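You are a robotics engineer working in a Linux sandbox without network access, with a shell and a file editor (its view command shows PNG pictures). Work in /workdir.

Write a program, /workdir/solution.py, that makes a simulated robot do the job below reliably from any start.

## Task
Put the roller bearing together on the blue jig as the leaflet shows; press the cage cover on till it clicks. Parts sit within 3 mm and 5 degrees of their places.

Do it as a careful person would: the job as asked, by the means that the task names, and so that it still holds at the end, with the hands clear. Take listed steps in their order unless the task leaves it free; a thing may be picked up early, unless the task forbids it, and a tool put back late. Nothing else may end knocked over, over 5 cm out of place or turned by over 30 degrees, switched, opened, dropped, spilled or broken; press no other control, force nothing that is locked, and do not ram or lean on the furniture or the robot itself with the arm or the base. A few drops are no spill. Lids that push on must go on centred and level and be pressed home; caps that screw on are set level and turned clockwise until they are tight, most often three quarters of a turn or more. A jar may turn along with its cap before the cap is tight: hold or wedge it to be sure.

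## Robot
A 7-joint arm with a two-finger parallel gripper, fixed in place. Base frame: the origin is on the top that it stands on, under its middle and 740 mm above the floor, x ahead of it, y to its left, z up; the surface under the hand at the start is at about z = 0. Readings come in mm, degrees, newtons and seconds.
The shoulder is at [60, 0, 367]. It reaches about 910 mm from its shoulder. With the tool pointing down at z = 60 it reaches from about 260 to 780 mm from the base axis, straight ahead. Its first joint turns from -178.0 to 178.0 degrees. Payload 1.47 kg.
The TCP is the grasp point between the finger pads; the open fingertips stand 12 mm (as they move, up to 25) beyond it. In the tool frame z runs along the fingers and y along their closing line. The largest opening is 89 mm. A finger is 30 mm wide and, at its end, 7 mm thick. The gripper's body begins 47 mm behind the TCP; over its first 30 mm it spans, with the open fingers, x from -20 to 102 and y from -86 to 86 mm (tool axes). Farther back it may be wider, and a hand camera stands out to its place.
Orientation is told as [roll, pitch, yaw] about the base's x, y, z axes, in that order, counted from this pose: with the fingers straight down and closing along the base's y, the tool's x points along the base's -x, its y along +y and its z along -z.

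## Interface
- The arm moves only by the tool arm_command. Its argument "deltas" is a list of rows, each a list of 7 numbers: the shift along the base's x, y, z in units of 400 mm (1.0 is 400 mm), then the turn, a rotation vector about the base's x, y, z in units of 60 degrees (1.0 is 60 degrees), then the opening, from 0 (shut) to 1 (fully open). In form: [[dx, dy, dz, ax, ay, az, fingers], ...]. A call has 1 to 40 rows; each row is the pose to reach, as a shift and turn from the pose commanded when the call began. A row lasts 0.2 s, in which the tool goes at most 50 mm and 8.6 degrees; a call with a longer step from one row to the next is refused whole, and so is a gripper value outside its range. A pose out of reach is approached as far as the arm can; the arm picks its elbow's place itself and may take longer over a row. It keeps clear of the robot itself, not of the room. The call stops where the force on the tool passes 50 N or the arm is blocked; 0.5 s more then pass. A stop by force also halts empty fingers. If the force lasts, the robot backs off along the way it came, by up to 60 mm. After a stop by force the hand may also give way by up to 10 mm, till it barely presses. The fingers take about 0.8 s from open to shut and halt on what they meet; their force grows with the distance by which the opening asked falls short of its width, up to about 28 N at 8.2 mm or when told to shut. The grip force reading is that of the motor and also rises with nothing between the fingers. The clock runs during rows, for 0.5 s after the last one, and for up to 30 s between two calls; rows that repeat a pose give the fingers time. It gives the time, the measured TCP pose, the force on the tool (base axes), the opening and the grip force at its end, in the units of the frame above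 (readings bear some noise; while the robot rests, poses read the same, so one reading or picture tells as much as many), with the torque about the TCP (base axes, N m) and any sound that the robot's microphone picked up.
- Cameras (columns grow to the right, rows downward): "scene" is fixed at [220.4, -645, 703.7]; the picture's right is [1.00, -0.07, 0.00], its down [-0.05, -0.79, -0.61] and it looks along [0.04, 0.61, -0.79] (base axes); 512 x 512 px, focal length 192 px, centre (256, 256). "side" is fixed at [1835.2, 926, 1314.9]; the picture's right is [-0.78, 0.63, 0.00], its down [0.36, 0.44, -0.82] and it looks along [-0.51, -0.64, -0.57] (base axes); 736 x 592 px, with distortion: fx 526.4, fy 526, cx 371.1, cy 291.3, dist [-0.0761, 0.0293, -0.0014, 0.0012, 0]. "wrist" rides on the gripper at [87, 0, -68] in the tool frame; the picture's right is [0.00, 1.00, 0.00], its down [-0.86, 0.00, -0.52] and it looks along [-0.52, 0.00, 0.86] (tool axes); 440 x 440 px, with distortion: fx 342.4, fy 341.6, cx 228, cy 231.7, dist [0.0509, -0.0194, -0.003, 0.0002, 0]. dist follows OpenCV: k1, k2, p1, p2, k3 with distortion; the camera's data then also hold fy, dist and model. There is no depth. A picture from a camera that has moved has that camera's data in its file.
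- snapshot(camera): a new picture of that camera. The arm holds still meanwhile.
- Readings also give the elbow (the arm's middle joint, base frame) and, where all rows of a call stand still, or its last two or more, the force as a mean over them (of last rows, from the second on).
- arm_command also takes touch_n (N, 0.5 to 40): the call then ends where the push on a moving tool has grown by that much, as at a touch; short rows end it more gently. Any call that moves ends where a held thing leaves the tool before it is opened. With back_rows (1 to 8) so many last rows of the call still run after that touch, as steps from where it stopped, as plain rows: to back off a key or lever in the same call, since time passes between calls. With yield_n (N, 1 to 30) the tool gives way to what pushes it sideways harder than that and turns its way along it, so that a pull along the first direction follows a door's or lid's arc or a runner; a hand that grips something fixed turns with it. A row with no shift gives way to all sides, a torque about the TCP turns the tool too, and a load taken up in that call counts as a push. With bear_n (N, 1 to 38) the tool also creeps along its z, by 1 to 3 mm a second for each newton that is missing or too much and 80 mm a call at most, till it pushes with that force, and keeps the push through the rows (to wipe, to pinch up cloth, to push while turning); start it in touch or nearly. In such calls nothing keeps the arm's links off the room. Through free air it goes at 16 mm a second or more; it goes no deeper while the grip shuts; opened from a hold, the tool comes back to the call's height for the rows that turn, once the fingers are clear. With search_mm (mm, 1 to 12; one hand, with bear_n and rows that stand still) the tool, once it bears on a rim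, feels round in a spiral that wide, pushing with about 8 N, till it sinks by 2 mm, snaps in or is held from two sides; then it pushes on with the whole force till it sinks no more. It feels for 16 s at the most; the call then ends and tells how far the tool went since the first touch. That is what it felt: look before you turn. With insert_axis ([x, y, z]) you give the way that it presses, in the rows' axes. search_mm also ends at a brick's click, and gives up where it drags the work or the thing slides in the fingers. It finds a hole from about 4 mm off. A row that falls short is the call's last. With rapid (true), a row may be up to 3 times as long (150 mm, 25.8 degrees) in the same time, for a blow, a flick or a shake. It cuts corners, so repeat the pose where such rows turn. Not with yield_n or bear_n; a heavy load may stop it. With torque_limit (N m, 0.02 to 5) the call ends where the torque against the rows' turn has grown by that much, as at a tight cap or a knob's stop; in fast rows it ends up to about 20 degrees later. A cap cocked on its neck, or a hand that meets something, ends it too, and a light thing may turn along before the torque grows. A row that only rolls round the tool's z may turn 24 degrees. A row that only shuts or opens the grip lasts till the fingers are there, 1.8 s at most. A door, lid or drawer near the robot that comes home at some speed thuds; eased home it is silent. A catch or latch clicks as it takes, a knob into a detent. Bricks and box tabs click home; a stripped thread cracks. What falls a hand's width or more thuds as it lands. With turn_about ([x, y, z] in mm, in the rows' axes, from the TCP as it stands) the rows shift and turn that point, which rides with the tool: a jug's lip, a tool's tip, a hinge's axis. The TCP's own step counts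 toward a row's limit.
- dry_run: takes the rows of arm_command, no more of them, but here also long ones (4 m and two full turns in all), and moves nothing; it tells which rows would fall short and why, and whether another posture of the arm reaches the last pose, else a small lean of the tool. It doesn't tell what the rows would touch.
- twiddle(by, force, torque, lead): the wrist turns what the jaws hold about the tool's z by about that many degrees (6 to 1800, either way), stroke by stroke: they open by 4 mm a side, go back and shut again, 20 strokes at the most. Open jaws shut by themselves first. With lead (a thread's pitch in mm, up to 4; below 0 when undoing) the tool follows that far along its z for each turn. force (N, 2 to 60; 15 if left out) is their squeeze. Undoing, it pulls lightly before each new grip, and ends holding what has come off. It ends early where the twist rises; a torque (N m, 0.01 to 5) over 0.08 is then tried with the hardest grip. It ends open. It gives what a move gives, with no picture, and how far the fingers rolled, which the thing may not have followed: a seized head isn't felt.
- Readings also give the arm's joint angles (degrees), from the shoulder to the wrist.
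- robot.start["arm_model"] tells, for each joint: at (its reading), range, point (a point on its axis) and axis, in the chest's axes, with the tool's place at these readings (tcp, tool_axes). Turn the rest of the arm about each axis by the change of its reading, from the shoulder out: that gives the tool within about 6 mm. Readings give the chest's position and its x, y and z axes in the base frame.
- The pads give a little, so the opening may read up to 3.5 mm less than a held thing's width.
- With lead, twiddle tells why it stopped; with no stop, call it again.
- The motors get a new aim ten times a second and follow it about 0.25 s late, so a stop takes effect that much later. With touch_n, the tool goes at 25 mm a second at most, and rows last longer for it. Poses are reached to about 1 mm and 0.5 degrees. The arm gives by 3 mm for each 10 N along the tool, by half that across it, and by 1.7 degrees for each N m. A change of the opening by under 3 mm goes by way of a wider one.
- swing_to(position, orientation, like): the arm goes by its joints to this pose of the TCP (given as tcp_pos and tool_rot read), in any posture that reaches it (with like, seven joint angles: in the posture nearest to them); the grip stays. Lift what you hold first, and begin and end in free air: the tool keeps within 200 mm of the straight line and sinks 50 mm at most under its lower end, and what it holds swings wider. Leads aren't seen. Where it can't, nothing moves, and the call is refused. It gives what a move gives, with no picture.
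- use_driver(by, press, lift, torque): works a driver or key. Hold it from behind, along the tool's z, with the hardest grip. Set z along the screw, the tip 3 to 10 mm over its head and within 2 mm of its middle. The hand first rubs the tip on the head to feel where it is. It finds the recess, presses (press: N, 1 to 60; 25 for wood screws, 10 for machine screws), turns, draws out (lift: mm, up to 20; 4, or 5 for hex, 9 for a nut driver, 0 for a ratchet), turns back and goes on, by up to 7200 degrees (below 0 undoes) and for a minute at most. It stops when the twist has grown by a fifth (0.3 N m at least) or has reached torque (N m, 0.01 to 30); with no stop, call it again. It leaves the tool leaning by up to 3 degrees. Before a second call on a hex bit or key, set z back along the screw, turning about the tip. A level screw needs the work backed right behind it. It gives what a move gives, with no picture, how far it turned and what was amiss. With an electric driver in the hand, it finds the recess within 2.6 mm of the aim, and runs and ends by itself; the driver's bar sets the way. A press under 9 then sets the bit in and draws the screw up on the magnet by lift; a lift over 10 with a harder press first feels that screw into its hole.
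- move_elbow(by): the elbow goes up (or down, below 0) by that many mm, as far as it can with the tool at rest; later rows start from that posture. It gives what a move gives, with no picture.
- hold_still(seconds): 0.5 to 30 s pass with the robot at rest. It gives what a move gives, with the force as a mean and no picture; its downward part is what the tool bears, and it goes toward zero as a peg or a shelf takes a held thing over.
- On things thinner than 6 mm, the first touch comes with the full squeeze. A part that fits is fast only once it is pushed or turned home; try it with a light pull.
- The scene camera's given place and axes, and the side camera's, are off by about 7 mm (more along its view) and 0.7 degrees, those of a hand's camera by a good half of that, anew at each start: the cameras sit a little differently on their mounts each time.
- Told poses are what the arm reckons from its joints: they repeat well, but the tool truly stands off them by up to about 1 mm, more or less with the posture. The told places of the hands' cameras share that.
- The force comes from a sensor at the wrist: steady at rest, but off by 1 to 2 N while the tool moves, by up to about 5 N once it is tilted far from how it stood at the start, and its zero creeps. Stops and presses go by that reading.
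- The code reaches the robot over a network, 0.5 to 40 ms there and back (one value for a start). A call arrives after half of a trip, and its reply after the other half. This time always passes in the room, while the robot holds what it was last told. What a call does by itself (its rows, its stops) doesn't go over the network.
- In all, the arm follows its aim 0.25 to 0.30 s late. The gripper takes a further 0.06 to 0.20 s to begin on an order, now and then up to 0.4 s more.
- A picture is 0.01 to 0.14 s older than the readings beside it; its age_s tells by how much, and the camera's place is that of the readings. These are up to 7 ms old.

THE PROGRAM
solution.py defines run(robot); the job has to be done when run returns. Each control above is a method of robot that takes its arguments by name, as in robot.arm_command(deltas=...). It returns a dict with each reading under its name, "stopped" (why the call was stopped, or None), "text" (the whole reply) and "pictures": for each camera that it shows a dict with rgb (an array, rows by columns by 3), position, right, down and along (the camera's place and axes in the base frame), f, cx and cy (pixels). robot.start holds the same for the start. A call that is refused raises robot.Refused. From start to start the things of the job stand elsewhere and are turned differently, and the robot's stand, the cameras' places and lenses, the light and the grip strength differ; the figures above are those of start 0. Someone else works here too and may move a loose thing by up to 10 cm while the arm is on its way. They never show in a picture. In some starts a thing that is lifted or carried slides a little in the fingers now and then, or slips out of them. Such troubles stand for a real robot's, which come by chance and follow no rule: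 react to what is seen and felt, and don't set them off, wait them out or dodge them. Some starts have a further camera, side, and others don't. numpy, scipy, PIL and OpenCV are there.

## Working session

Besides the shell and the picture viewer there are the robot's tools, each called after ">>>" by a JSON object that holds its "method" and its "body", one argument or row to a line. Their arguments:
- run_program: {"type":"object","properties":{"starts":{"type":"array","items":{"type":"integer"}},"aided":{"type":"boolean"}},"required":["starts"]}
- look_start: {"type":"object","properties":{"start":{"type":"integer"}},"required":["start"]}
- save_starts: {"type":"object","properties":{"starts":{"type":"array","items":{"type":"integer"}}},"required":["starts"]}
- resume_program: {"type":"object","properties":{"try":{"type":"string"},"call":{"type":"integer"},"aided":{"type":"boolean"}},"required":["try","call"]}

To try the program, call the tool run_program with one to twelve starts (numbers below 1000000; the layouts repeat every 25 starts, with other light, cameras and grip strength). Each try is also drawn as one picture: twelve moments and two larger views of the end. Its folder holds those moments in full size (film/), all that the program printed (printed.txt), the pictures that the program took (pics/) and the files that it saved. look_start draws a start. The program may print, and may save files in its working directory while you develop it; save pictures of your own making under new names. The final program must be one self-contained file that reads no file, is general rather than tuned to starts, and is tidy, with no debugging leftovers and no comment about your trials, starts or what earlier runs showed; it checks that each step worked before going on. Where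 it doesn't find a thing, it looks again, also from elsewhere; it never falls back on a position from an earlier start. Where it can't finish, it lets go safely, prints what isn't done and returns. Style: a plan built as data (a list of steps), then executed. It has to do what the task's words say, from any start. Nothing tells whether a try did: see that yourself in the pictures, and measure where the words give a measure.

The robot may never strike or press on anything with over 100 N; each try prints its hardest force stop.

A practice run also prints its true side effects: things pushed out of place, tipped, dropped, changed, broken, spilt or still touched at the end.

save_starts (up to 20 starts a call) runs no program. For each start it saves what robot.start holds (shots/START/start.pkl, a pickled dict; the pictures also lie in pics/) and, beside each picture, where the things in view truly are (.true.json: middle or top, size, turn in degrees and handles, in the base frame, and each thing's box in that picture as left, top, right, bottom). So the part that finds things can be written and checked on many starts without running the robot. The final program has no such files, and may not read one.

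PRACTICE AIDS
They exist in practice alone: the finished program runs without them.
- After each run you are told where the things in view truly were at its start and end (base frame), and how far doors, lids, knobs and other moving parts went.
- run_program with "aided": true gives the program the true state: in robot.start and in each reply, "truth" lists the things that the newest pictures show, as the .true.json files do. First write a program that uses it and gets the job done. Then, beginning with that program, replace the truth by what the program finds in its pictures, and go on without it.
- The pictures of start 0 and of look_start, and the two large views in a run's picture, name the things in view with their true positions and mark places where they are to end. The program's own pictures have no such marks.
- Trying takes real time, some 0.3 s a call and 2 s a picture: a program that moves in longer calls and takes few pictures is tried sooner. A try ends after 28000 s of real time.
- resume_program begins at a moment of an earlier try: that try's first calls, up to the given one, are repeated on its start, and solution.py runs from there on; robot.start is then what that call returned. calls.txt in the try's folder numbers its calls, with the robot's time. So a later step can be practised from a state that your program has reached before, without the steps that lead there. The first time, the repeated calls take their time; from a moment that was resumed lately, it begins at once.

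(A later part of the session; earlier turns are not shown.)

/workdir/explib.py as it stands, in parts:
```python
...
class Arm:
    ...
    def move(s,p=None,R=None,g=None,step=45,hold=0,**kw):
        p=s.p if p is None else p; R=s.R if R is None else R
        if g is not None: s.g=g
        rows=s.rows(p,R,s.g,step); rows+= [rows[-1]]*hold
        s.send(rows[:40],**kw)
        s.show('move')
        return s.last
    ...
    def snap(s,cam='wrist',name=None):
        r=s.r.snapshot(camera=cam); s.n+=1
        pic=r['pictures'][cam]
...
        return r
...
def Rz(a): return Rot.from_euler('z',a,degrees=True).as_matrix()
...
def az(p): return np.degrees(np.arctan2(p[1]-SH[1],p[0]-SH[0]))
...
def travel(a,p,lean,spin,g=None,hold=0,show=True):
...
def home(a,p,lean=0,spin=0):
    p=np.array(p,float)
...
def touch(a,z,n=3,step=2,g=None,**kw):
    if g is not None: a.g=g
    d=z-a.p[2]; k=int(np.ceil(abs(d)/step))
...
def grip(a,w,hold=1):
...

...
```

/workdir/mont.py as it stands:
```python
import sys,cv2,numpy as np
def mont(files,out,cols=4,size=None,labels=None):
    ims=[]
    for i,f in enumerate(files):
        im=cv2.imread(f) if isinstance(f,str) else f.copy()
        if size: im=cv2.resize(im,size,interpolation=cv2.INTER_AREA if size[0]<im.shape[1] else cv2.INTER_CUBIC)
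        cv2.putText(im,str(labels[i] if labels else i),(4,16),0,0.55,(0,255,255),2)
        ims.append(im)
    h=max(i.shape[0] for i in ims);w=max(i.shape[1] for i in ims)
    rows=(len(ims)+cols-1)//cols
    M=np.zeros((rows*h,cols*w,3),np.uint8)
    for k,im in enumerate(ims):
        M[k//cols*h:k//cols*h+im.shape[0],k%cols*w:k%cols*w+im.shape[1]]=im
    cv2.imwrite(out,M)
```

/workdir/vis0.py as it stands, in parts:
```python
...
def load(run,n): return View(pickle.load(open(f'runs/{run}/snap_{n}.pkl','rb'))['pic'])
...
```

```bash
cd /workdir; cat > exp2lib.py <<'E'
from scipy.ndimage import map_coordinates, gaussian_filter
from scipy.optimize import least_squares
CORR=np.array([-5.85,3.28,-1.7,-0.09,-0.08,0.2]); DW=np.array([-0.65,0.68,0]); ZT=1.3
def tip(w): return float(np.interp(w,[0,10,18,30,50,65,75,86,88.8],[24,24.7,25,24.7,22.8,19.9,17.1,13.2,12.1]))
class View:
    def __init__(s,pic,corr=CORR):
        s.pic=pic; s.rgb=pic['rgb']; u,_,v=np.linalg.svd(np.array([pic['right'],pic['down'],pic['along']]).T); C0=u@v
        s.p=np.array(pic['position'],float)-DW+C0@corr[:3]; s.C=C0@Rot.from_rotvec(np.radians(corr[3:6])).as_matrix()
        f=s.rgb.astype(np.float32); s.ch=np.stack([.3*f.mean(2),f[...,1]-f[...,0],.7*(f[...,2]-f[...,1])])
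    def proj(s,P):
        q=(np.asarray(P,float)-s.p)@s.C; x=q[...,0]/q[...,2]; y=q[...,1]/q[...,2]
        k1,k2,p1,p2,k3=s.pic['dist']; r2=x*x+y*y; g=1+r2*(k1+r2*(k2+r2*k3))
        return np.stack([s.pic['f']*(x*g+2*p1*x*y+p2*(r2+2*x*x))+s.pic['cx'],s.pic['fy']*(y*g+p1*(r2+2*y*y)+2*p2*x*y)+s.pic['cy']],-1)
def ring(r,z,n=72):
    t=np.linspace(0,2*np.pi,n,endpoint=False); return np.c_[r*np.cos(t),r*np.sin(t),np.full(n,z)],np.c_[np.cos(t),np.sin(t),np.zeros(n)]
def join(*o): return np.vstack([a for a,b in o]),np.vstack([b for a,b in o])
def cage_outline(ro=43.5,ri=33.6,rp=9.2,pitch=37.5):
    P=[];N=[]
    for k in range(8):
        M=Rz(45*k)
        for r,s in((ro,1),(ri,-1)):
            for t in np.radians(np.linspace(14.5,30.5,6)): P.append(M@[r*np.cos(t),r*np.sin(t),0]);N.append(M@[s*np.cos(t),s*np.sin(t),0])
        for t in np.radians([65,80,95,108,-65,-80,-95,-108]): P.append(M@[pitch+rp*np.cos(t),rp*np.sin(t),0]);N.append(M@[-np.cos(t),-np.sin(t),0])
    return np.array(P),np.array(N)
def place(o,x):
    M=Rot.from_rotvec([x[3],x[4],0],degrees=True).as_matrix()@Rz(x[5]); return o[0]@M.T+x[:3],o[1]@M.T
def normals(v,P,N):
    uv=v.proj(P); t=v.proj(P+.01*np.cross(N,[0,0,1.]))-uv; n=np.c_[-t[:,1],t[:,0]]; n/=np.linalg.norm(n,axis=1)[:,None]
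    return uv,n*np.sign(np.sum(n*(v.proj(P+.01*N)-uv),1))[:,None]
def edges(v,uv,n,w):
    s=np.arange(-w-2,w+2.01,.25); pts=uv[:,None]+s[None,:,None]*n[:,None]
    g=np.sqrt(sum(gaussian_filter(map_coordinates(c,[pts[...,1],pts[...,0]],order=1,mode='nearest'),(0,2.5),order=(0,1),mode='nearest')**2 for c in v.ch))*4
    k=g[:,8:-8].argmax(1)+8; i=np.arange(len(k)); a,b,c=g[i,k-1],g[i,k],g[i,k+1]; d=np.clip(.5*(a-c)/np.minimum(a-2*b+c,-1e-9),-1,1)
    return uv+(s[k]+d*.25)[:,None]*n,b*((b>=a)&(b>=c))
def fit(v,o,x,sig,widths=(8,4,2.5,2)):
    x=np.array(x,float); x0=x.copy(); sig=np.array(sig,float)+1e-4
    for w in widths:
        uv,n=normals(v,*place(o,x)); e,st=edges(v,uv,n,w); ok=(st>max(2,.3*np.median(st)))&(uv>4).all(1)&(uv<436).all(1)
        f=lambda y:np.r_[(np.sum((e-v.proj(place(o,y[:6])[0]))*n,1)-y[6])[ok],(y[:6]-x0)/sig*.5,y[6]]
        y=least_squares(f,np.r_[x,0],loss='soft_l1',f_scale=.4,x_scale=np.r_[np.minimum(sig,1),1]).x; x=y[:6]
    r=f(y)[:-7]; print('   fit',np.round(y,2).tolist(),'ok',ok.mean().round(2),'res',np.median(np.abs(r)).round(2))
    return x
def look(a,name=None): return View(a.snap(name=name)['pictures']['wrist'])
def goto(a,p,yaw,**kw):
    p=np.array(p,float); spin=(yaw-az(p)+180)%360-180
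    travel(a,p,0,spin,**kw)
def locate(a,xy,ztop,o,yaw,name,h=120,back=55,yaw0=0):
    e=np.array([np.cos(np.radians(yaw)),np.sin(np.radians(yaw))])
    goto(a,[*(xy-back*e),ztop+h],yaw,show=False); v=look(a,name)
    return fit(v,o,[*xy,ztop,0,0,yaw0],[5,5,0,0,0,10 if len(o[0])==160 else 0])
def settle(a,p,n=2):
    for i in range(n):
        e=np.array(p)-a.last['tcp_pos']
        if np.abs(e).max()<.2: break
        a.move(a.p+e)
ROLL=ring(8.5,-.8,48); FLAT=join(ring(32.3,-.2),ring(20.3,-.3)); INNER=join(ring(32.3,-.2),ring(20,-1)); COVER=join(ring(43.4,-.1),ring(33.5,-.1)); OUTER=join(ring(55,-1.2),ring(46.5,-2)); CAGE=cage_outline()
J=np.array([450.42,-240.91])-DW[:2]; ZD=23.3
E
cat explib.py exp2lib.py > solution.py; cat >> solution.py <<'E'
def body(robot):
    a=Arm(robot)
    a.move([a.p[0],a.p[1],420])
    home(a,[*J,350])
    yaw=1
    x=locate(a,np.array([614,-258.]),23+ZT,FLAT,yaw,'flat')
    goto(a,[*x[:2],80],yaw,g=75/88.8); v=look(a,'flat2'); fit(v,FLAT,x,[5,5,0,0,0,0]);fit(v,FLAT,x,[5,5,5,0,0,0])
    zg=23+ZT-4.3+tip(65)
    touch(a,zg); settle(a,[*x[:2],zg]); grip(a,0); look(a,'flat3')
    a.move(a.p+[0,0,50],hold=2); look(a,'flat4')
    goto(a,[*J,ZD+15+tip(65)],yaw); settle(a,[*J,ZD+15+tip(65)],3); look(a,'flat5')
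    touch(a,ZD+tip(65)-3,n=5); look(a,'flat6')
    grip(a,72); a.move(a.p+[0,0,80]); v=look(a,'flat7'); fit(v,FLAT,[*J,ZD+5,0,0,0],[5,5,0,0,0,0])
    yaw=-83+90
    x=locate(a,np.array([325,-104.]),22+ZT,CAGE,yaw,'cage',yaw0=yaw-5)
    yaw=x[5]
    goto(a,[*x[:2],80],yaw,g=1); v=look(a,'cage2'); fit(v,CAGE,x,[5,5,0,0,0,5]);fit(v,CAGE,x,[5,5,5,0,0,5])
    a.move([*x[:2],22+ZT+4+tip(88.8)]); settle(a,[*x[:2],22+ZT+4+tip(88.8)],3); look(a,'cage3')
    zg=22+ZT-14+tip(86)
    touch(a,zg); grip(a,0); look(a,'cage4')
    a.move(a.p+[0,0,60],hold=2); look(a,'cage5')
    z=ZD+8+tip(86)
    goto(a,[*J,z+20],0); a.move([*J,z+8]); settle(a,[*J,z+8],3); look(a,'cage6')
    touch(a,z-3,n=5); look(a,'cage7')
    grip(a,88.8); a.move(a.p+[0,0,80]); v=look(a,'cage8'); fit(v,CAGE,[*J,ZD+22,0,0,0],[5,5,0,0,0,5])
    locate(a,J,22+ZD,CAGE,0,'cage9')
E
```

```text
(no output)
```

>>> {"method": "run_program", "body": {
  "starts": [1],
  "aided": true
}}

```text
start 1: the program ran to its end; ended at 45 s after 46 calls; force stops 0; side effects: none; picture: runs/009_start1/film.png
truly, at the start (base frame, mm): flat steel ring middle [614.0, -258.0, 21.0], turned 1.0 degrees; pronged cage middle [325.0, -104.0, 11.0], turned -83.0 degrees; ribbed inner ring middle [458.0, -386.0, 11.0], turned 164.0 degrees; large outer ring middle [672.0, -107.0, 14.0], turned -66.0 degrees; bearing roller middle [410.0, -123.0, 9.0], turned -40.0 degrees; bearing roller middle [509.0, -126.0, 9.0], turned -179.0 degrees; cage cover middle [729.0, -256.0, 20.0], turned 1.0 degrees; leaflet middle [453.0, 92.0, 133.0], turned -2.0 degrees; ring rest middle [679.0, -257.0, 9.0], turned 1.0 degrees; shallow tray middle [201.0, -259.0, 6.0], turned -3.0 degrees
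truly, at the end (base frame, mm): flat steel ring middle [449.0, -241.0, 25.0], turned 1.0 degrees; pronged cage middle [450.0, -241.0, 33.0], turned -90.0 degrees; ribbed inner ring middle [458.0, -386.0, 11.0], turned 164.0 degrees; large outer ring middle [672.0, -107.0, 14.0], turned -66.0 degrees; bearing roller middle [337.0, -350.0, 9.0], turned -146.0 degrees; bearing roller middle [410.0, -123.0, 9.0], turned -40.0 degrees; bearing roller middle [232.0, -155.0, 9.0], turned -114.0 degrees; bearing roller middle [354.0, -408.0, 9.0], turned -173.0 degrees; bearing roller middle [285.0, -256.0, 13.0], turned 45.0 degrees; cage cover middle [729.0, -256.0, 20.0], turned 1.0 degrees; shallow tray middle [201.0, -259.0, 6.0], turned -3.0 degrees; ring rest middle [679.0, -257.0, 9.0], turned 1.0 degrees; leaflet middle [453.0, 92.0, 133.0], turned -2.0 degrees
```

```bash
cd /workdir; cat > pr.sh <<'E'
#!/bin/bash
sed -e "s/J \[[^]]*\]//; s/, \"joints allow a turn about the tool's z of\": \[[^]]*\]//; s/\"joints allow a turn about the tool's z of\": \[[^]]*\],\? \?//; s/ None / /; s/ \[\]$//; s/{}//; s/: the force on the tool changed by as much as was asked; the commanded pose now lies on the row's line, as far along as the tool got//; s/'stopped in row [0-9]*': \"[^\"]*\"//; s/, / /g" runs/$1/printed.txt | grep -v '^$' | cut -c1-${2:-220}
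E
./pr.sh 009_start1; cat > sv.py <<'E'
from mont import *
import pickle,sys
run=sys.argv[1]; names=sys.argv[2:]
mont([pickle.load(open(f'runs/{run}/snap_{n}.pkl','rb'))['pic']['rgb'][:,:,::-1].copy() for n in names],'v/a.png',4,labels=names)
E
python3 sv.py 009_start1 flat flat3 flat5 flat7 cage3 cage5 cage7 cage9
```

```text
move 1.4 [449.6 -109.3 420.1] err [-0.1 0.1 0.1] [-0.1 -0.1 -0.1] F [0.0 0.0 -0.2] T [0.0 -0.01 0.0] w 88.8 0.0  
swing 4.6 [451.2 -241.4 350.1] err [0.1 0.2 0.1] [-0.1 -0.2 0.1] F [0.2 -0.1 0.2] T [0.0 0.03 -0.01] w 88.8 0.0  
   fit [616.9 -260.34 24.3 -0.0 0.0 -0.0 0.44] ok 1.0 res 0.88
trav 8.2 [616.7 -261.1 80.6] err [-0.2 -0.8 0.6] [-0.2 0.1 0.0] F [0.1 -0.1 0.0] T [0.0 0.02 -0.01] w 74.8 0.1  
   fit [615.77 -260.11 24.3 -0.0 0.0 -0.0 0.8] ok 0.98 res 0.92
   fit [619.21 -259.89 30.03 -0.0 0.0 -0.0 -1.2] ok 0.63 res 0.13
touch 13.1 [617.1 -261.3 40.6] err [0.2 -1.0 0.7] [-0.2 0.1 0.0] F [0.2 -0.1 0.2] T [0.01 0.03 -0.01] w 74.8 0.1  
move 13.8 [616.6 -259.7 39.5] err [-0.1 -0.3 0.3] [-0.2 0.1 0.0] F [0.1 0.1 0.1] T [-0.02 0.02 0.0] w 74.8 0.1  
move 15.3 [616.7 -259.8 39.5] err [-0.3 0.2 -0.1] [-0.2 0.1 0.0] F [0.0 -0.2 0.0] T [0.02 0.01 0.0] w 74.8 0.1  
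grip 17.1 [616.8 -259.8 39.7] err [-0.2 0.2 0.1] [-0.1 0.1 0.0] F [-0.2 -0.3 0.2] T [0.05 -0.04 -0.01] w 64.8 27.7  {'mean force': [0.03 -0.11 0.18]}
move 18.4 [616.5 -260.1 89.5] err [-0.5 -0.1 -0.1] [-0.1 0.1 0.0] F [0.0 -0.1 -0.9] T [0.01 0.0 0.0] w 64.8 28.0  {'mean force': [-0.2 0.0 -0.59]}
trav 19.8 [451.2 -241.6 58.5] err [0.1 -0.0 0.3] [-0.1 -0.0 0.0] F [0.2 0.2 -0.9] T [-0.03 0.02 -0.01] w 64.8 27.6  
move 20.6 [451.1 -241.7 58.1] err [0.2 -0.1 0.2] [-0.1 0.1 0.0] F [0.1 0.0 -0.6] T [0.0 0.02 0.0] w 64.8 27.8  
touch 23.1 [451.6 -241.3 43.5] err [0.0 0.0 0.0] [0.0 0.0 -0.1] F [0.7 0.7 0.8] T [0.07 -0.05 -0.01] w 64.8 28.1  stopped in row 9 {}
grip 24.3 [451.2 -241.9 43.5] err [-0.4 -0.6 0.0] [0.0 0.0 -0.1] F [-0.2 -0.1 0.2] T [0.01 -0.02 0.0] w 72.0 0.0  {'mean force': [0.24 0.25 0.22]}
move 25.4 [450.8 -241.3 124.0] err [-0.8 0.0 0.5] [-0.1 -0.0 -0.1] F [-0.1 -0.2 0.1] T [0.02 -0.02 -0.01] w 72.0 0.1  
   fit [451.04 -242.85 28.3 -0.0 0.0 0.0 0.98] ok 0.84 res 0.38
   fit [327.87 -106.27 23.3 -0.0 0.0 6.82 0.4] ok 0.85 res 0.34
trav 28.2 [327.1 -106.7 80.0] err [-0.8 -0.4 0.0] [-0.0 0.4 0.2] F [-0.3 -0.4 0.0] T [0.04 -0.05 0.0] w 88.8 0.1  
   fit [326.72 -106.22 23.3 -0.0 0.0 6.79 0.11] ok 0.91 res 0.58
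   fit [327.95 -106.13 25.23 -0.0 -0.0 6.78 0.45] ok 0.96 res 0.21
move 29.1 [327.5 -107.1 39.5] err [-0.4 -0.8 0.1] [-0.0 0.2 0.2] F [0.1 -0.1 0.0] T [0.01 0.02 0.01] w 88.8 0.0  
move 29.8 [327.8 -106.2 39.4] err [-0.4 -0.8 0.1] [-0.0 0.1 0.2] F [-0.1 -0.2 -0.1] T [0.02 -0.02 0.0] w 88.8 0.0  
touch 32.2 [327.6 -105.8 22.7] err [-0.6 -0.4 0.2] [-0.0 0.1 0.2] F [0.1 0.0 0.0] T [-0.02 0.01 0.0] w 88.8 0.0  
grip 33.9 [327.6 -105.3 23.1] err [-0.6 0.1 0.6] [0.1 0.1 0.2] F [0.4 0.6 0.0] T [-0.08 0.02 0.01] w 85.6 27.9  {'mean force': [-0.11 0.04 0.85]}
move 35.3 [327.6 -105.8 82.8] err [-0.6 -0.4 0.3] [-0.0 0.1 0.2] F [-0.1 0.0 -2.5] T [-0.01 -0.02 0.0] w 85.6 27.5  {'mean force': [-0.34 0.02 -1.97]}
trav 37.0 [450.7 -242.5 64.2] err [-0.4 -0.9 -0.3] [0.0 0.0 -0.0] F [0.2 0.1 -2.4] T [-0.03 0.0 -0.01] w 85.6 27.8  
move 37.7 [450.3 -241.9 52.2] err [-0.8 -0.3 -0.3] [0.0 0.0 0.0] F [0.1 0.1 -2.4] T [-0.02 0.01 0.0] w 85.6 28.2  
move 38.5 [451.6 -241.9 52.7] err [-0.2 -0.6 -0.1] [0.0 0.0 0.0] F [0.0 -0.1 -2.3] T [0.01 -0.01 -0.01] w 85.6 28.1  
move 39.2 [450.5 -241.2 52.5] err [-0.8 -0.2 -0.1] [0.0 0.0 0.0] F [0.2 0.0 -2.4] T [-0.03 0.02 0.0] w 85.6 27.7  
move 40.0 [451.2 -241.7 52.9] err [-0.7 -0.3 0.3] [0.0 0.0 0.0] F [0.2 -0.2 -2.5] T [0.01 0.02 0.0] w 85.6 27.6  
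touch 41.8 [451.3 -241.3 45.3] err [0.0 0.0 0.0] [0.0 0.0 0.0] F [0.0 -0.3 -2.4] T [0.03 0.0 0.0] w 85.6 27.4  stopped in row 6 {}
grip 43.1 [451.4 -241.3 45.3] err [0.1 0.0 0.0] [0.0 0.0 0.0] F [0.0 0.0 0.1] T [0.0 0.0 0.01] w 88.8 0.1  {'mean force': [0.01 -0.04 -0.47]}
move 44.0 [450.7 -241.5 125.3] err [-0.6 -0.2 0.0] [-0.0 -0.1 -0.0] F [0.1 0.0 0.0] T [-0.02 0.02 0.0] w 88.8 0.1  
   fit [451.37 -242.83 45.3 -0.0 0.0 -0.15 0.29] ok 0.92 res 0.52
   fit [451.99 -243.03 45.3 -0.0 0.0 -0.08 0.47] ok 0.86 res 0.37
```

View /workdir/v/a.png

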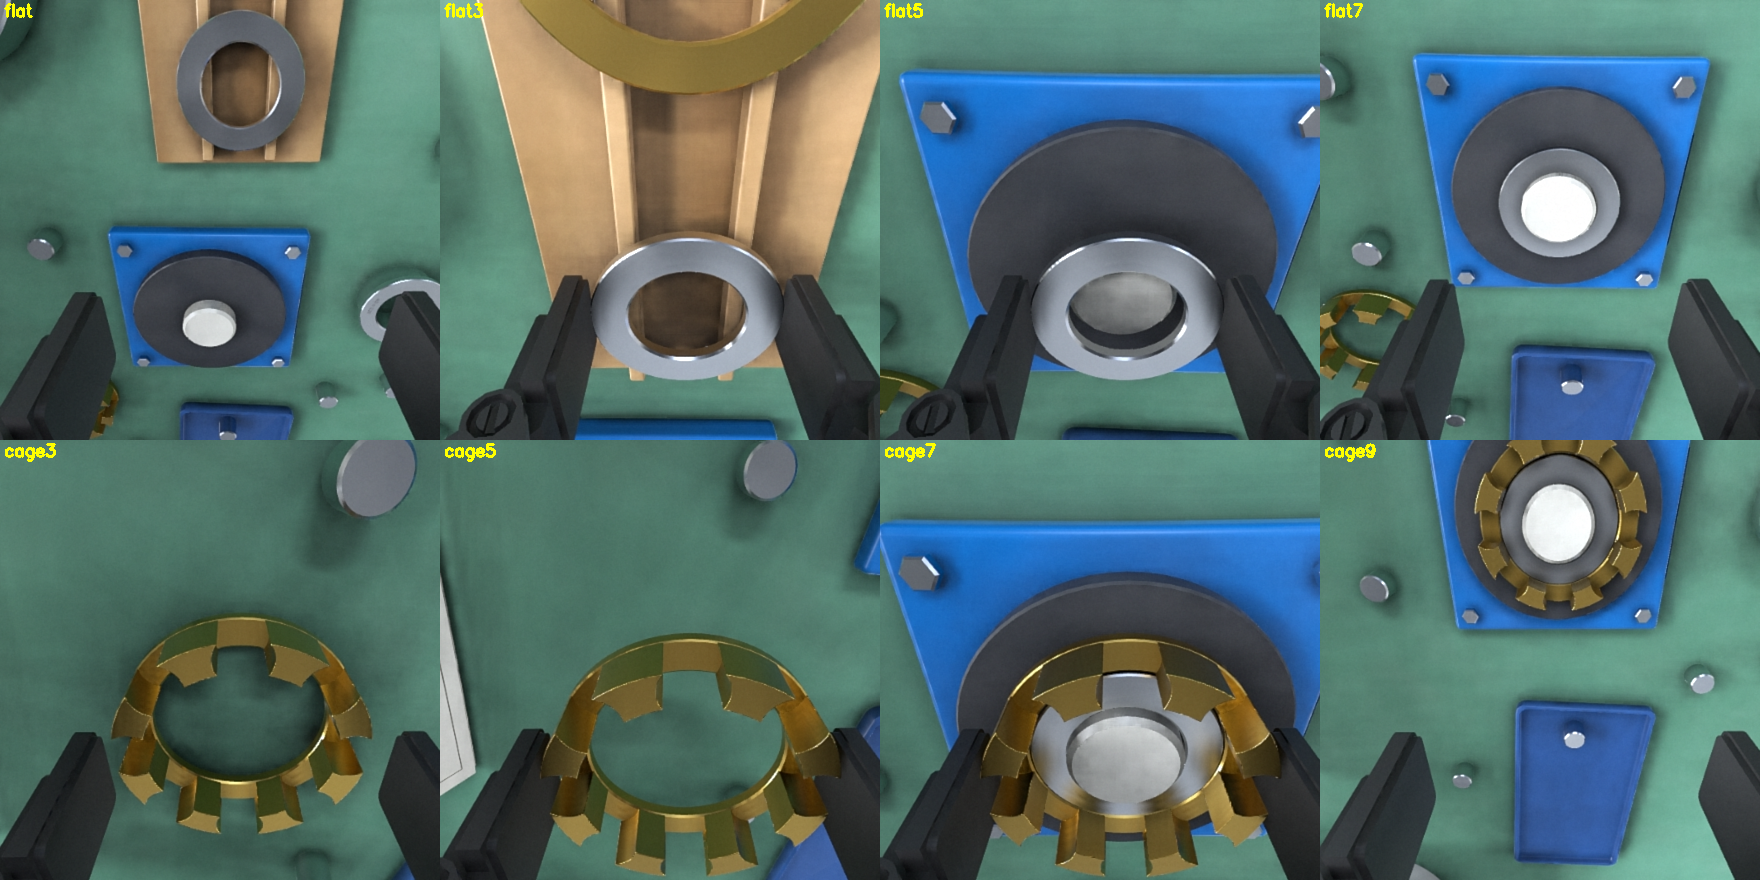

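```bash
cd /workdir; ls; wc -l *.py; cat explib.py; cat exp2lib.py
```

```text
cal0.py
cal1.py
dim0.py
exp2lib.py
explib.py
mont.py
pics
pr.sh
runs
shots
solution.py
start0
summ.py
sv.py
tri.py
v
vis0.py
   36 cal0.py
   43 cal1.py
   12 dim0.py
   57 exp2lib.py
   82 explib.py
   14 mont.py
  165 solution.py
   14 summ.py
    4 sv.py
   15 tri.py
   40 vis0.py
  482 total
import numpy as np, cv2, json, pickle
from scipy.spatial.transform import Rotation as Rot
R0=np.diag([-1.,1.,-1.])
def rot_of(rpy): return Rot.from_euler('xyz',rpy,degrees=True).as_matrix()@R0
def rpy_of(R): return Rot.from_matrix(R@R0).as_euler('xyz',degrees=True)
class Arm:
    def __init__(s,robot):
        s.r=robot; s.last=robot.start; s.g=min(1,robot.start['grip_width']/88.8); s.n=0
        s.sync()
    def sync(s): s.p=np.array(s.last['tcp_pos'],float); s.R=rot_of(s.last['tool_rot'])
    def send(s,rows,**kw):
        s.last=s.r.arm_command(deltas=[[float(x) for x in r] for r in rows],**kw)
        if s.last['stopped'] or any('reach' in k for k in s.last) or 'bear_n' in kw or 'yield_n' in kw:
            s.p=np.array(s.last['tcp_pos'],float)
            if any('reach' in k for k in s.last): s.sync()
        else:
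            r=np.array(rows[-1]); s.p=s.p+r[:3]*400; s.R=Rot.from_rotvec(r[3:6]*60,degrees=True).as_matrix()@s.R
        return s.last
    def rows(s,p,R,g,step=45,ang=8):
        d=np.array(p,float)-s.p; rv=Rot.from_matrix(R@s.R.T).as_rotvec(degrees=True)
        n=max(1,int(np.ceil(max(np.linalg.norm(d)/step,np.linalg.norm(rv)/ang))))
        return [[*(d*k/n/400),*(rv*k/n/60),g] for k in range(1,n+1)]
    def move(s,p=None,R=None,g=None,step=45,hold=0,**kw):
        p=s.p if p is None else p; R=s.R if R is None else R
        if g is not None: s.g=g
        rows=s.rows(p,R,s.g,step); rows+= [rows[-1]]*hold
        s.send(rows[:40],**kw)
        s.show('move')
        return s.last
    def show(s,tag):
        l=s.last
        print(tag,l['t'],l['tcp_pos'],'err',np.round(l['tcp_pos']-s.p,1).tolist(),np.round(Rot.from_matrix(rot_of(l['tool_rot'])@s.R.T).as_rotvec(degrees=True),1).tolist(),'F',l['ft_force'],'T',l['torque'],'w',l['grip_width'],l['grip_force'],'J',l['joint angles'],l['stopped'],{k:v for k,v in l.items() if k not in('t','tcp_pos','tool_rot','ft_force','torque','grip_width','grip_force','joint angles','stopped','text','pictures','elbow','chest position','chest axes','truth')},list(l.get('pictures',{})))
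    def snap(s,cam='wrist',name=None):
        r=s.r.snapshot(camera=cam); s.n+=1
        pic=r['pictures'][cam]
        pickle.dump({'pic':pic,'tcp':s.last['tcp_pos'],'rot':s.last['tool_rot'],'truth':r.get('truth'),'cmd':(s.p,s.R),'q':s.last['joint angles'],'w':s.last['grip_width']},open(f'snap_{name or s.n}.pkl','wb'))
        return r
def look_pose(cam_pos,target,up=(0,0,1)):
    z=np.array(target,float)-cam_pos; z/=np.linalg.norm(z)
    up=np.array(up,float); y=up-z*(up@z); y/=np.linalg.norm(y)
    x=np.cross(y,z)
    C=np.column_stack([x,y,z])
    a=np.radians(31.15)
    Ct=np.column_stack([[0,1,0],[-np.cos(a),0,-np.sin(a)],[-np.sin(a),0,np.cos(a)]])
    R=C@Ct.T
    return np.array(cam_pos,float)-R@np.array([87,0,-68.]),R
SH=np.array([60.,0.])
def Rz(a): return Rot.from_euler('z',a,degrees=True).as_matrix()
def Ry(a): return Rot.from_euler('y',a,degrees=True).as_matrix()
def az(p): return np.degrees(np.arctan2(p[1]-SH[1],p[0]-SH[0]))
def orient(p,lean,spin): return Rz(az(p))@Ry(-lean)@Rz(180+spin)@R0
def polar(a,r,z): return np.array([SH[0]+r*np.cos(np.radians(a)),r*np.sin(np.radians(a)),z])
def state(p,R):
    M=Rz(-az(p))@R; lean=np.degrees(np.arctan2(M[0,2],-M[2,2]))
    N=Ry(lean)@M@R0@Rz(-180); return np.array([az(p),np.hypot(*(p[:2]-SH)),p[2],lean,np.degrees(np.arctan2(N[1,0],N[0,0]))])
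def travel(a,p,lean,spin,g=None,hold=0,show=True):
    if g is not None: a.g=g
    s0=state(a.p,a.R); p=np.array(p,float); s1=np.array([az(p),np.hypot(*(p[:2]-SH)),p[2],lean,spin])
    d=s1-s0
    n=int(max(1,np.ceil(np.linalg.norm([np.radians(d[0])*max(s0[1],s1[1]),d[1],d[2]])/44),np.ceil((abs(d[0]+d[4])+abs(d[3])+abs(d[0])*np.sin(np.radians(max(abs(s0[3]),abs(s1[3])))))/7.5)))
    path=[s0+d*k/n for k in range(1,n+1)]+[s1]*hold
    while path:
        part,path=path[:18],path[18:]
        rows=[]
        for s in part:
            q=polar(*s[:3]);R=orient(q,s[3],s[4])
            rows.append([*map(float,(q-a.p)/400),*map(float,Rot.from_matrix(R@a.R.T).as_rotvec(degrees=True)/60),a.g])
        a.send(rows)
    if show:a.show('trav')
def home(a,p,lean=0,spin=0):
    p=np.array(p,float)
    a.last=a.r.swing_to(position=list(map(float,p)),orientation=list(map(float,rpy_of(orient(p,lean,spin)))),like=[float(az(p)),0,0,120,0,60,float(-spin)]); a.p=p; a.R=orient(p,lean,spin); a.show('swing')
def touch(a,z,n=3,step=2,g=None,**kw):
    if g is not None: a.g=g
    d=z-a.p[2]; k=int(np.ceil(abs(d)/step))
    a.send([[0,0,float(d*i/k/400),0,0,0,a.g] for i in range(1,k+1)],touch_n=n,**kw); a.show('touch')
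def grip(a,w,hold=1):
    a.g=w/88.8; a.send([[0,0,0,0,0,0,a.g]]*hold); a.show('grip')

def run(robot):
    try: body(robot)
    finally: print("\n"*3000)
from scipy.ndimage import map_coordinates, gaussian_filter
from scipy.optimize import least_squares
CORR=np.array([-5.85,3.28,-1.7,-0.09,-0.08,0.2]); DW=np.array([-0.65,0.68,0]); ZT=1.3
def tip(w): return float(np.interp(w,[0,10,18,30,50,65,75,86,88.8],[24,24.7,25,24.7,22.8,19.9,17.1,13.2,12.1]))
class View:
    def __init__(s,pic,corr=CORR):
        s.pic=pic; s.rgb=pic['rgb']; u,_,v=np.linalg.svd(np.array([pic['right'],pic['down'],pic['along']]).T); C0=u@v
        s.p=np.array(pic['position'],float)-DW+C0@corr[:3]; s.C=C0@Rot.from_rotvec(np.radians(corr[3:6])).as_matrix()
        f=s.rgb.astype(np.float32); s.ch=np.stack([.3*f.mean(2),f[...,1]-f[...,0],.7*(f[...,2]-f[...,1])])
    def proj(s,P):
        q=(np.asarray(P,float)-s.p)@s.C; x=q[...,0]/q[...,2]; y=q[...,1]/q[...,2]
        k1,k2,p1,p2,k3=s.pic['dist']; r2=x*x+y*y; g=1+r2*(k1+r2*(k2+r2*k3))
        return np.stack([s.pic['f']*(x*g+2*p1*x*y+p2*(r2+2*x*x))+s.pic['cx'],s.pic['fy']*(y*g+p1*(r2+2*y*y)+2*p2*x*y)+s.pic['cy']],-1)
def ring(r,z,n=72):
    t=np.linspace(0,2*np.pi,n,endpoint=False); return np.c_[r*np.cos(t),r*np.sin(t),np.full(n,z)],np.c_[np.cos(t),np.sin(t),np.zeros(n)]
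def join(*o): return np.vstack([a for a,b in o]),np.vstack([b for a,b in o])
def cage_outline(ro=43.5,ri=33.6,rp=9.2,pitch=37.5):
    P=[];N=[]
    for k in range(8):
        M=Rz(45*k)
        for r,s in((ro,1),(ri,-1)):
            for t in np.radians(np.linspace(14.5,30.5,6)): P.append(M@[r*np.cos(t),r*np.sin(t),0]);N.append(M@[s*np.cos(t),s*np.sin(t),0])
        for t in np.radians([65,80,95,108,-65,-80,-95,-108]): P.append(M@[pitch+rp*np.cos(t),rp*np.sin(t),0]);N.append(M@[-np.cos(t),-np.sin(t),0])
    return np.array(P),np.array(N)
def place(o,x):
    M=Rot.from_rotvec([x[3],x[4],0],degrees=True).as_matrix()@Rz(x[5]); return o[0]@M.T+x[:3],o[1]@M.T
def normals(v,P,N):
    uv=v.proj(P); t=v.proj(P+.01*np.cross(N,[0,0,1.]))-uv; n=np.c_[-t[:,1],t[:,0]]; n/=np.linalg.norm(n,axis=1)[:,None]
    return uv,n*np.sign(np.sum(n*(v.proj(P+.01*N)-uv),1))[:,None]
def edges(v,uv,n,w):
    s=np.arange(-w-2,w+2.01,.25); pts=uv[:,None]+s[None,:,None]*n[:,None]
    g=np.sqrt(sum(gaussian_filter(map_coordinates(c,[pts[...,1],pts[...,0]],order=1,mode='nearest'),(0,2.5),order=(0,1),mode='nearest')**2 for c in v.ch))*4
    k=g[:,8:-8].argmax(1)+8; i=np.arange(len(k)); a,b,c=g[i,k-1],g[i,k],g[i,k+1]; d=np.clip(.5*(a-c)/np.minimum(a-2*b+c,-1e-9),-1,1)
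    return uv+(s[k]+d*.25)[:,None]*n,b*((b>=a)&(b>=c))
def fit(v,o,x,sig,widths=(8,4,2.5,2)):
    x=np.array(x,float); x0=x.copy(); sig=np.array(sig,float)+1e-4
    for w in widths:
        uv,n=normals(v,*place(o,x)); e,st=edges(v,uv,n,w); ok=(st>max(2,.3*np.median(st)))&(uv>4).all(1)&(uv<436).all(1)
        f=lambda y:np.r_[(np.sum((e-v.proj(place(o,y[:6])[0]))*n,1)-y[6])[ok],(y[:6]-x0)/sig*.5,y[6]]
        y=least_squares(f,np.r_[x,0],loss='soft_l1',f_scale=.4,x_scale=np.r_[np.minimum(sig,1),1]).x; x=y[:6]
    r=f(y)[:-7]; print('   fit',np.round(y,2).tolist(),'ok',ok.mean().round(2),'res',np.median(np.abs(r)).round(2))
    return x
def look(a,name=None): return View(a.snap(name=name)['pictures']['wrist'])
def goto(a,p,yaw,**kw):
    p=np.array(p,float); spin=(yaw-az(p)+180)%360-180
    travel(a,p,0,spin,**kw)
def locate(a,xy,ztop,o,yaw,name,h=120,back=55,yaw0=0):
    e=np.array([np.cos(np.radians(yaw)),np.sin(np.radians(yaw))])
    goto(a,[*(xy-back*e),ztop+h],yaw,show=False); v=look(a,name)
    return fit(v,o,[*xy,ztop,0,0,yaw0],[5,5,0,0,0,10 if len(o[0])==160 else 0])
def settle(a,p,n=2):
    for i in range(n):
        e=np.array(p)-a.last['tcp_pos']
        if np.abs(e).max()<.2: break
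        a.move(a.p+e)
ROLL=ring(8.5,-.8,48); FLAT=join(ring(32.3,-.2),ring(20.3,-.3)); INNER=join(ring(32.3,-.2),ring(20,-1)); COVER=join(ring(43.4,-.1),ring(33.5,-.1)); OUTER=join(ring(55,-1.2),ring(46.5,-2)); CAGE=cage_outline()
J=np.array([450.42,-240.91])-DW[:2]; ZD=23.3
```

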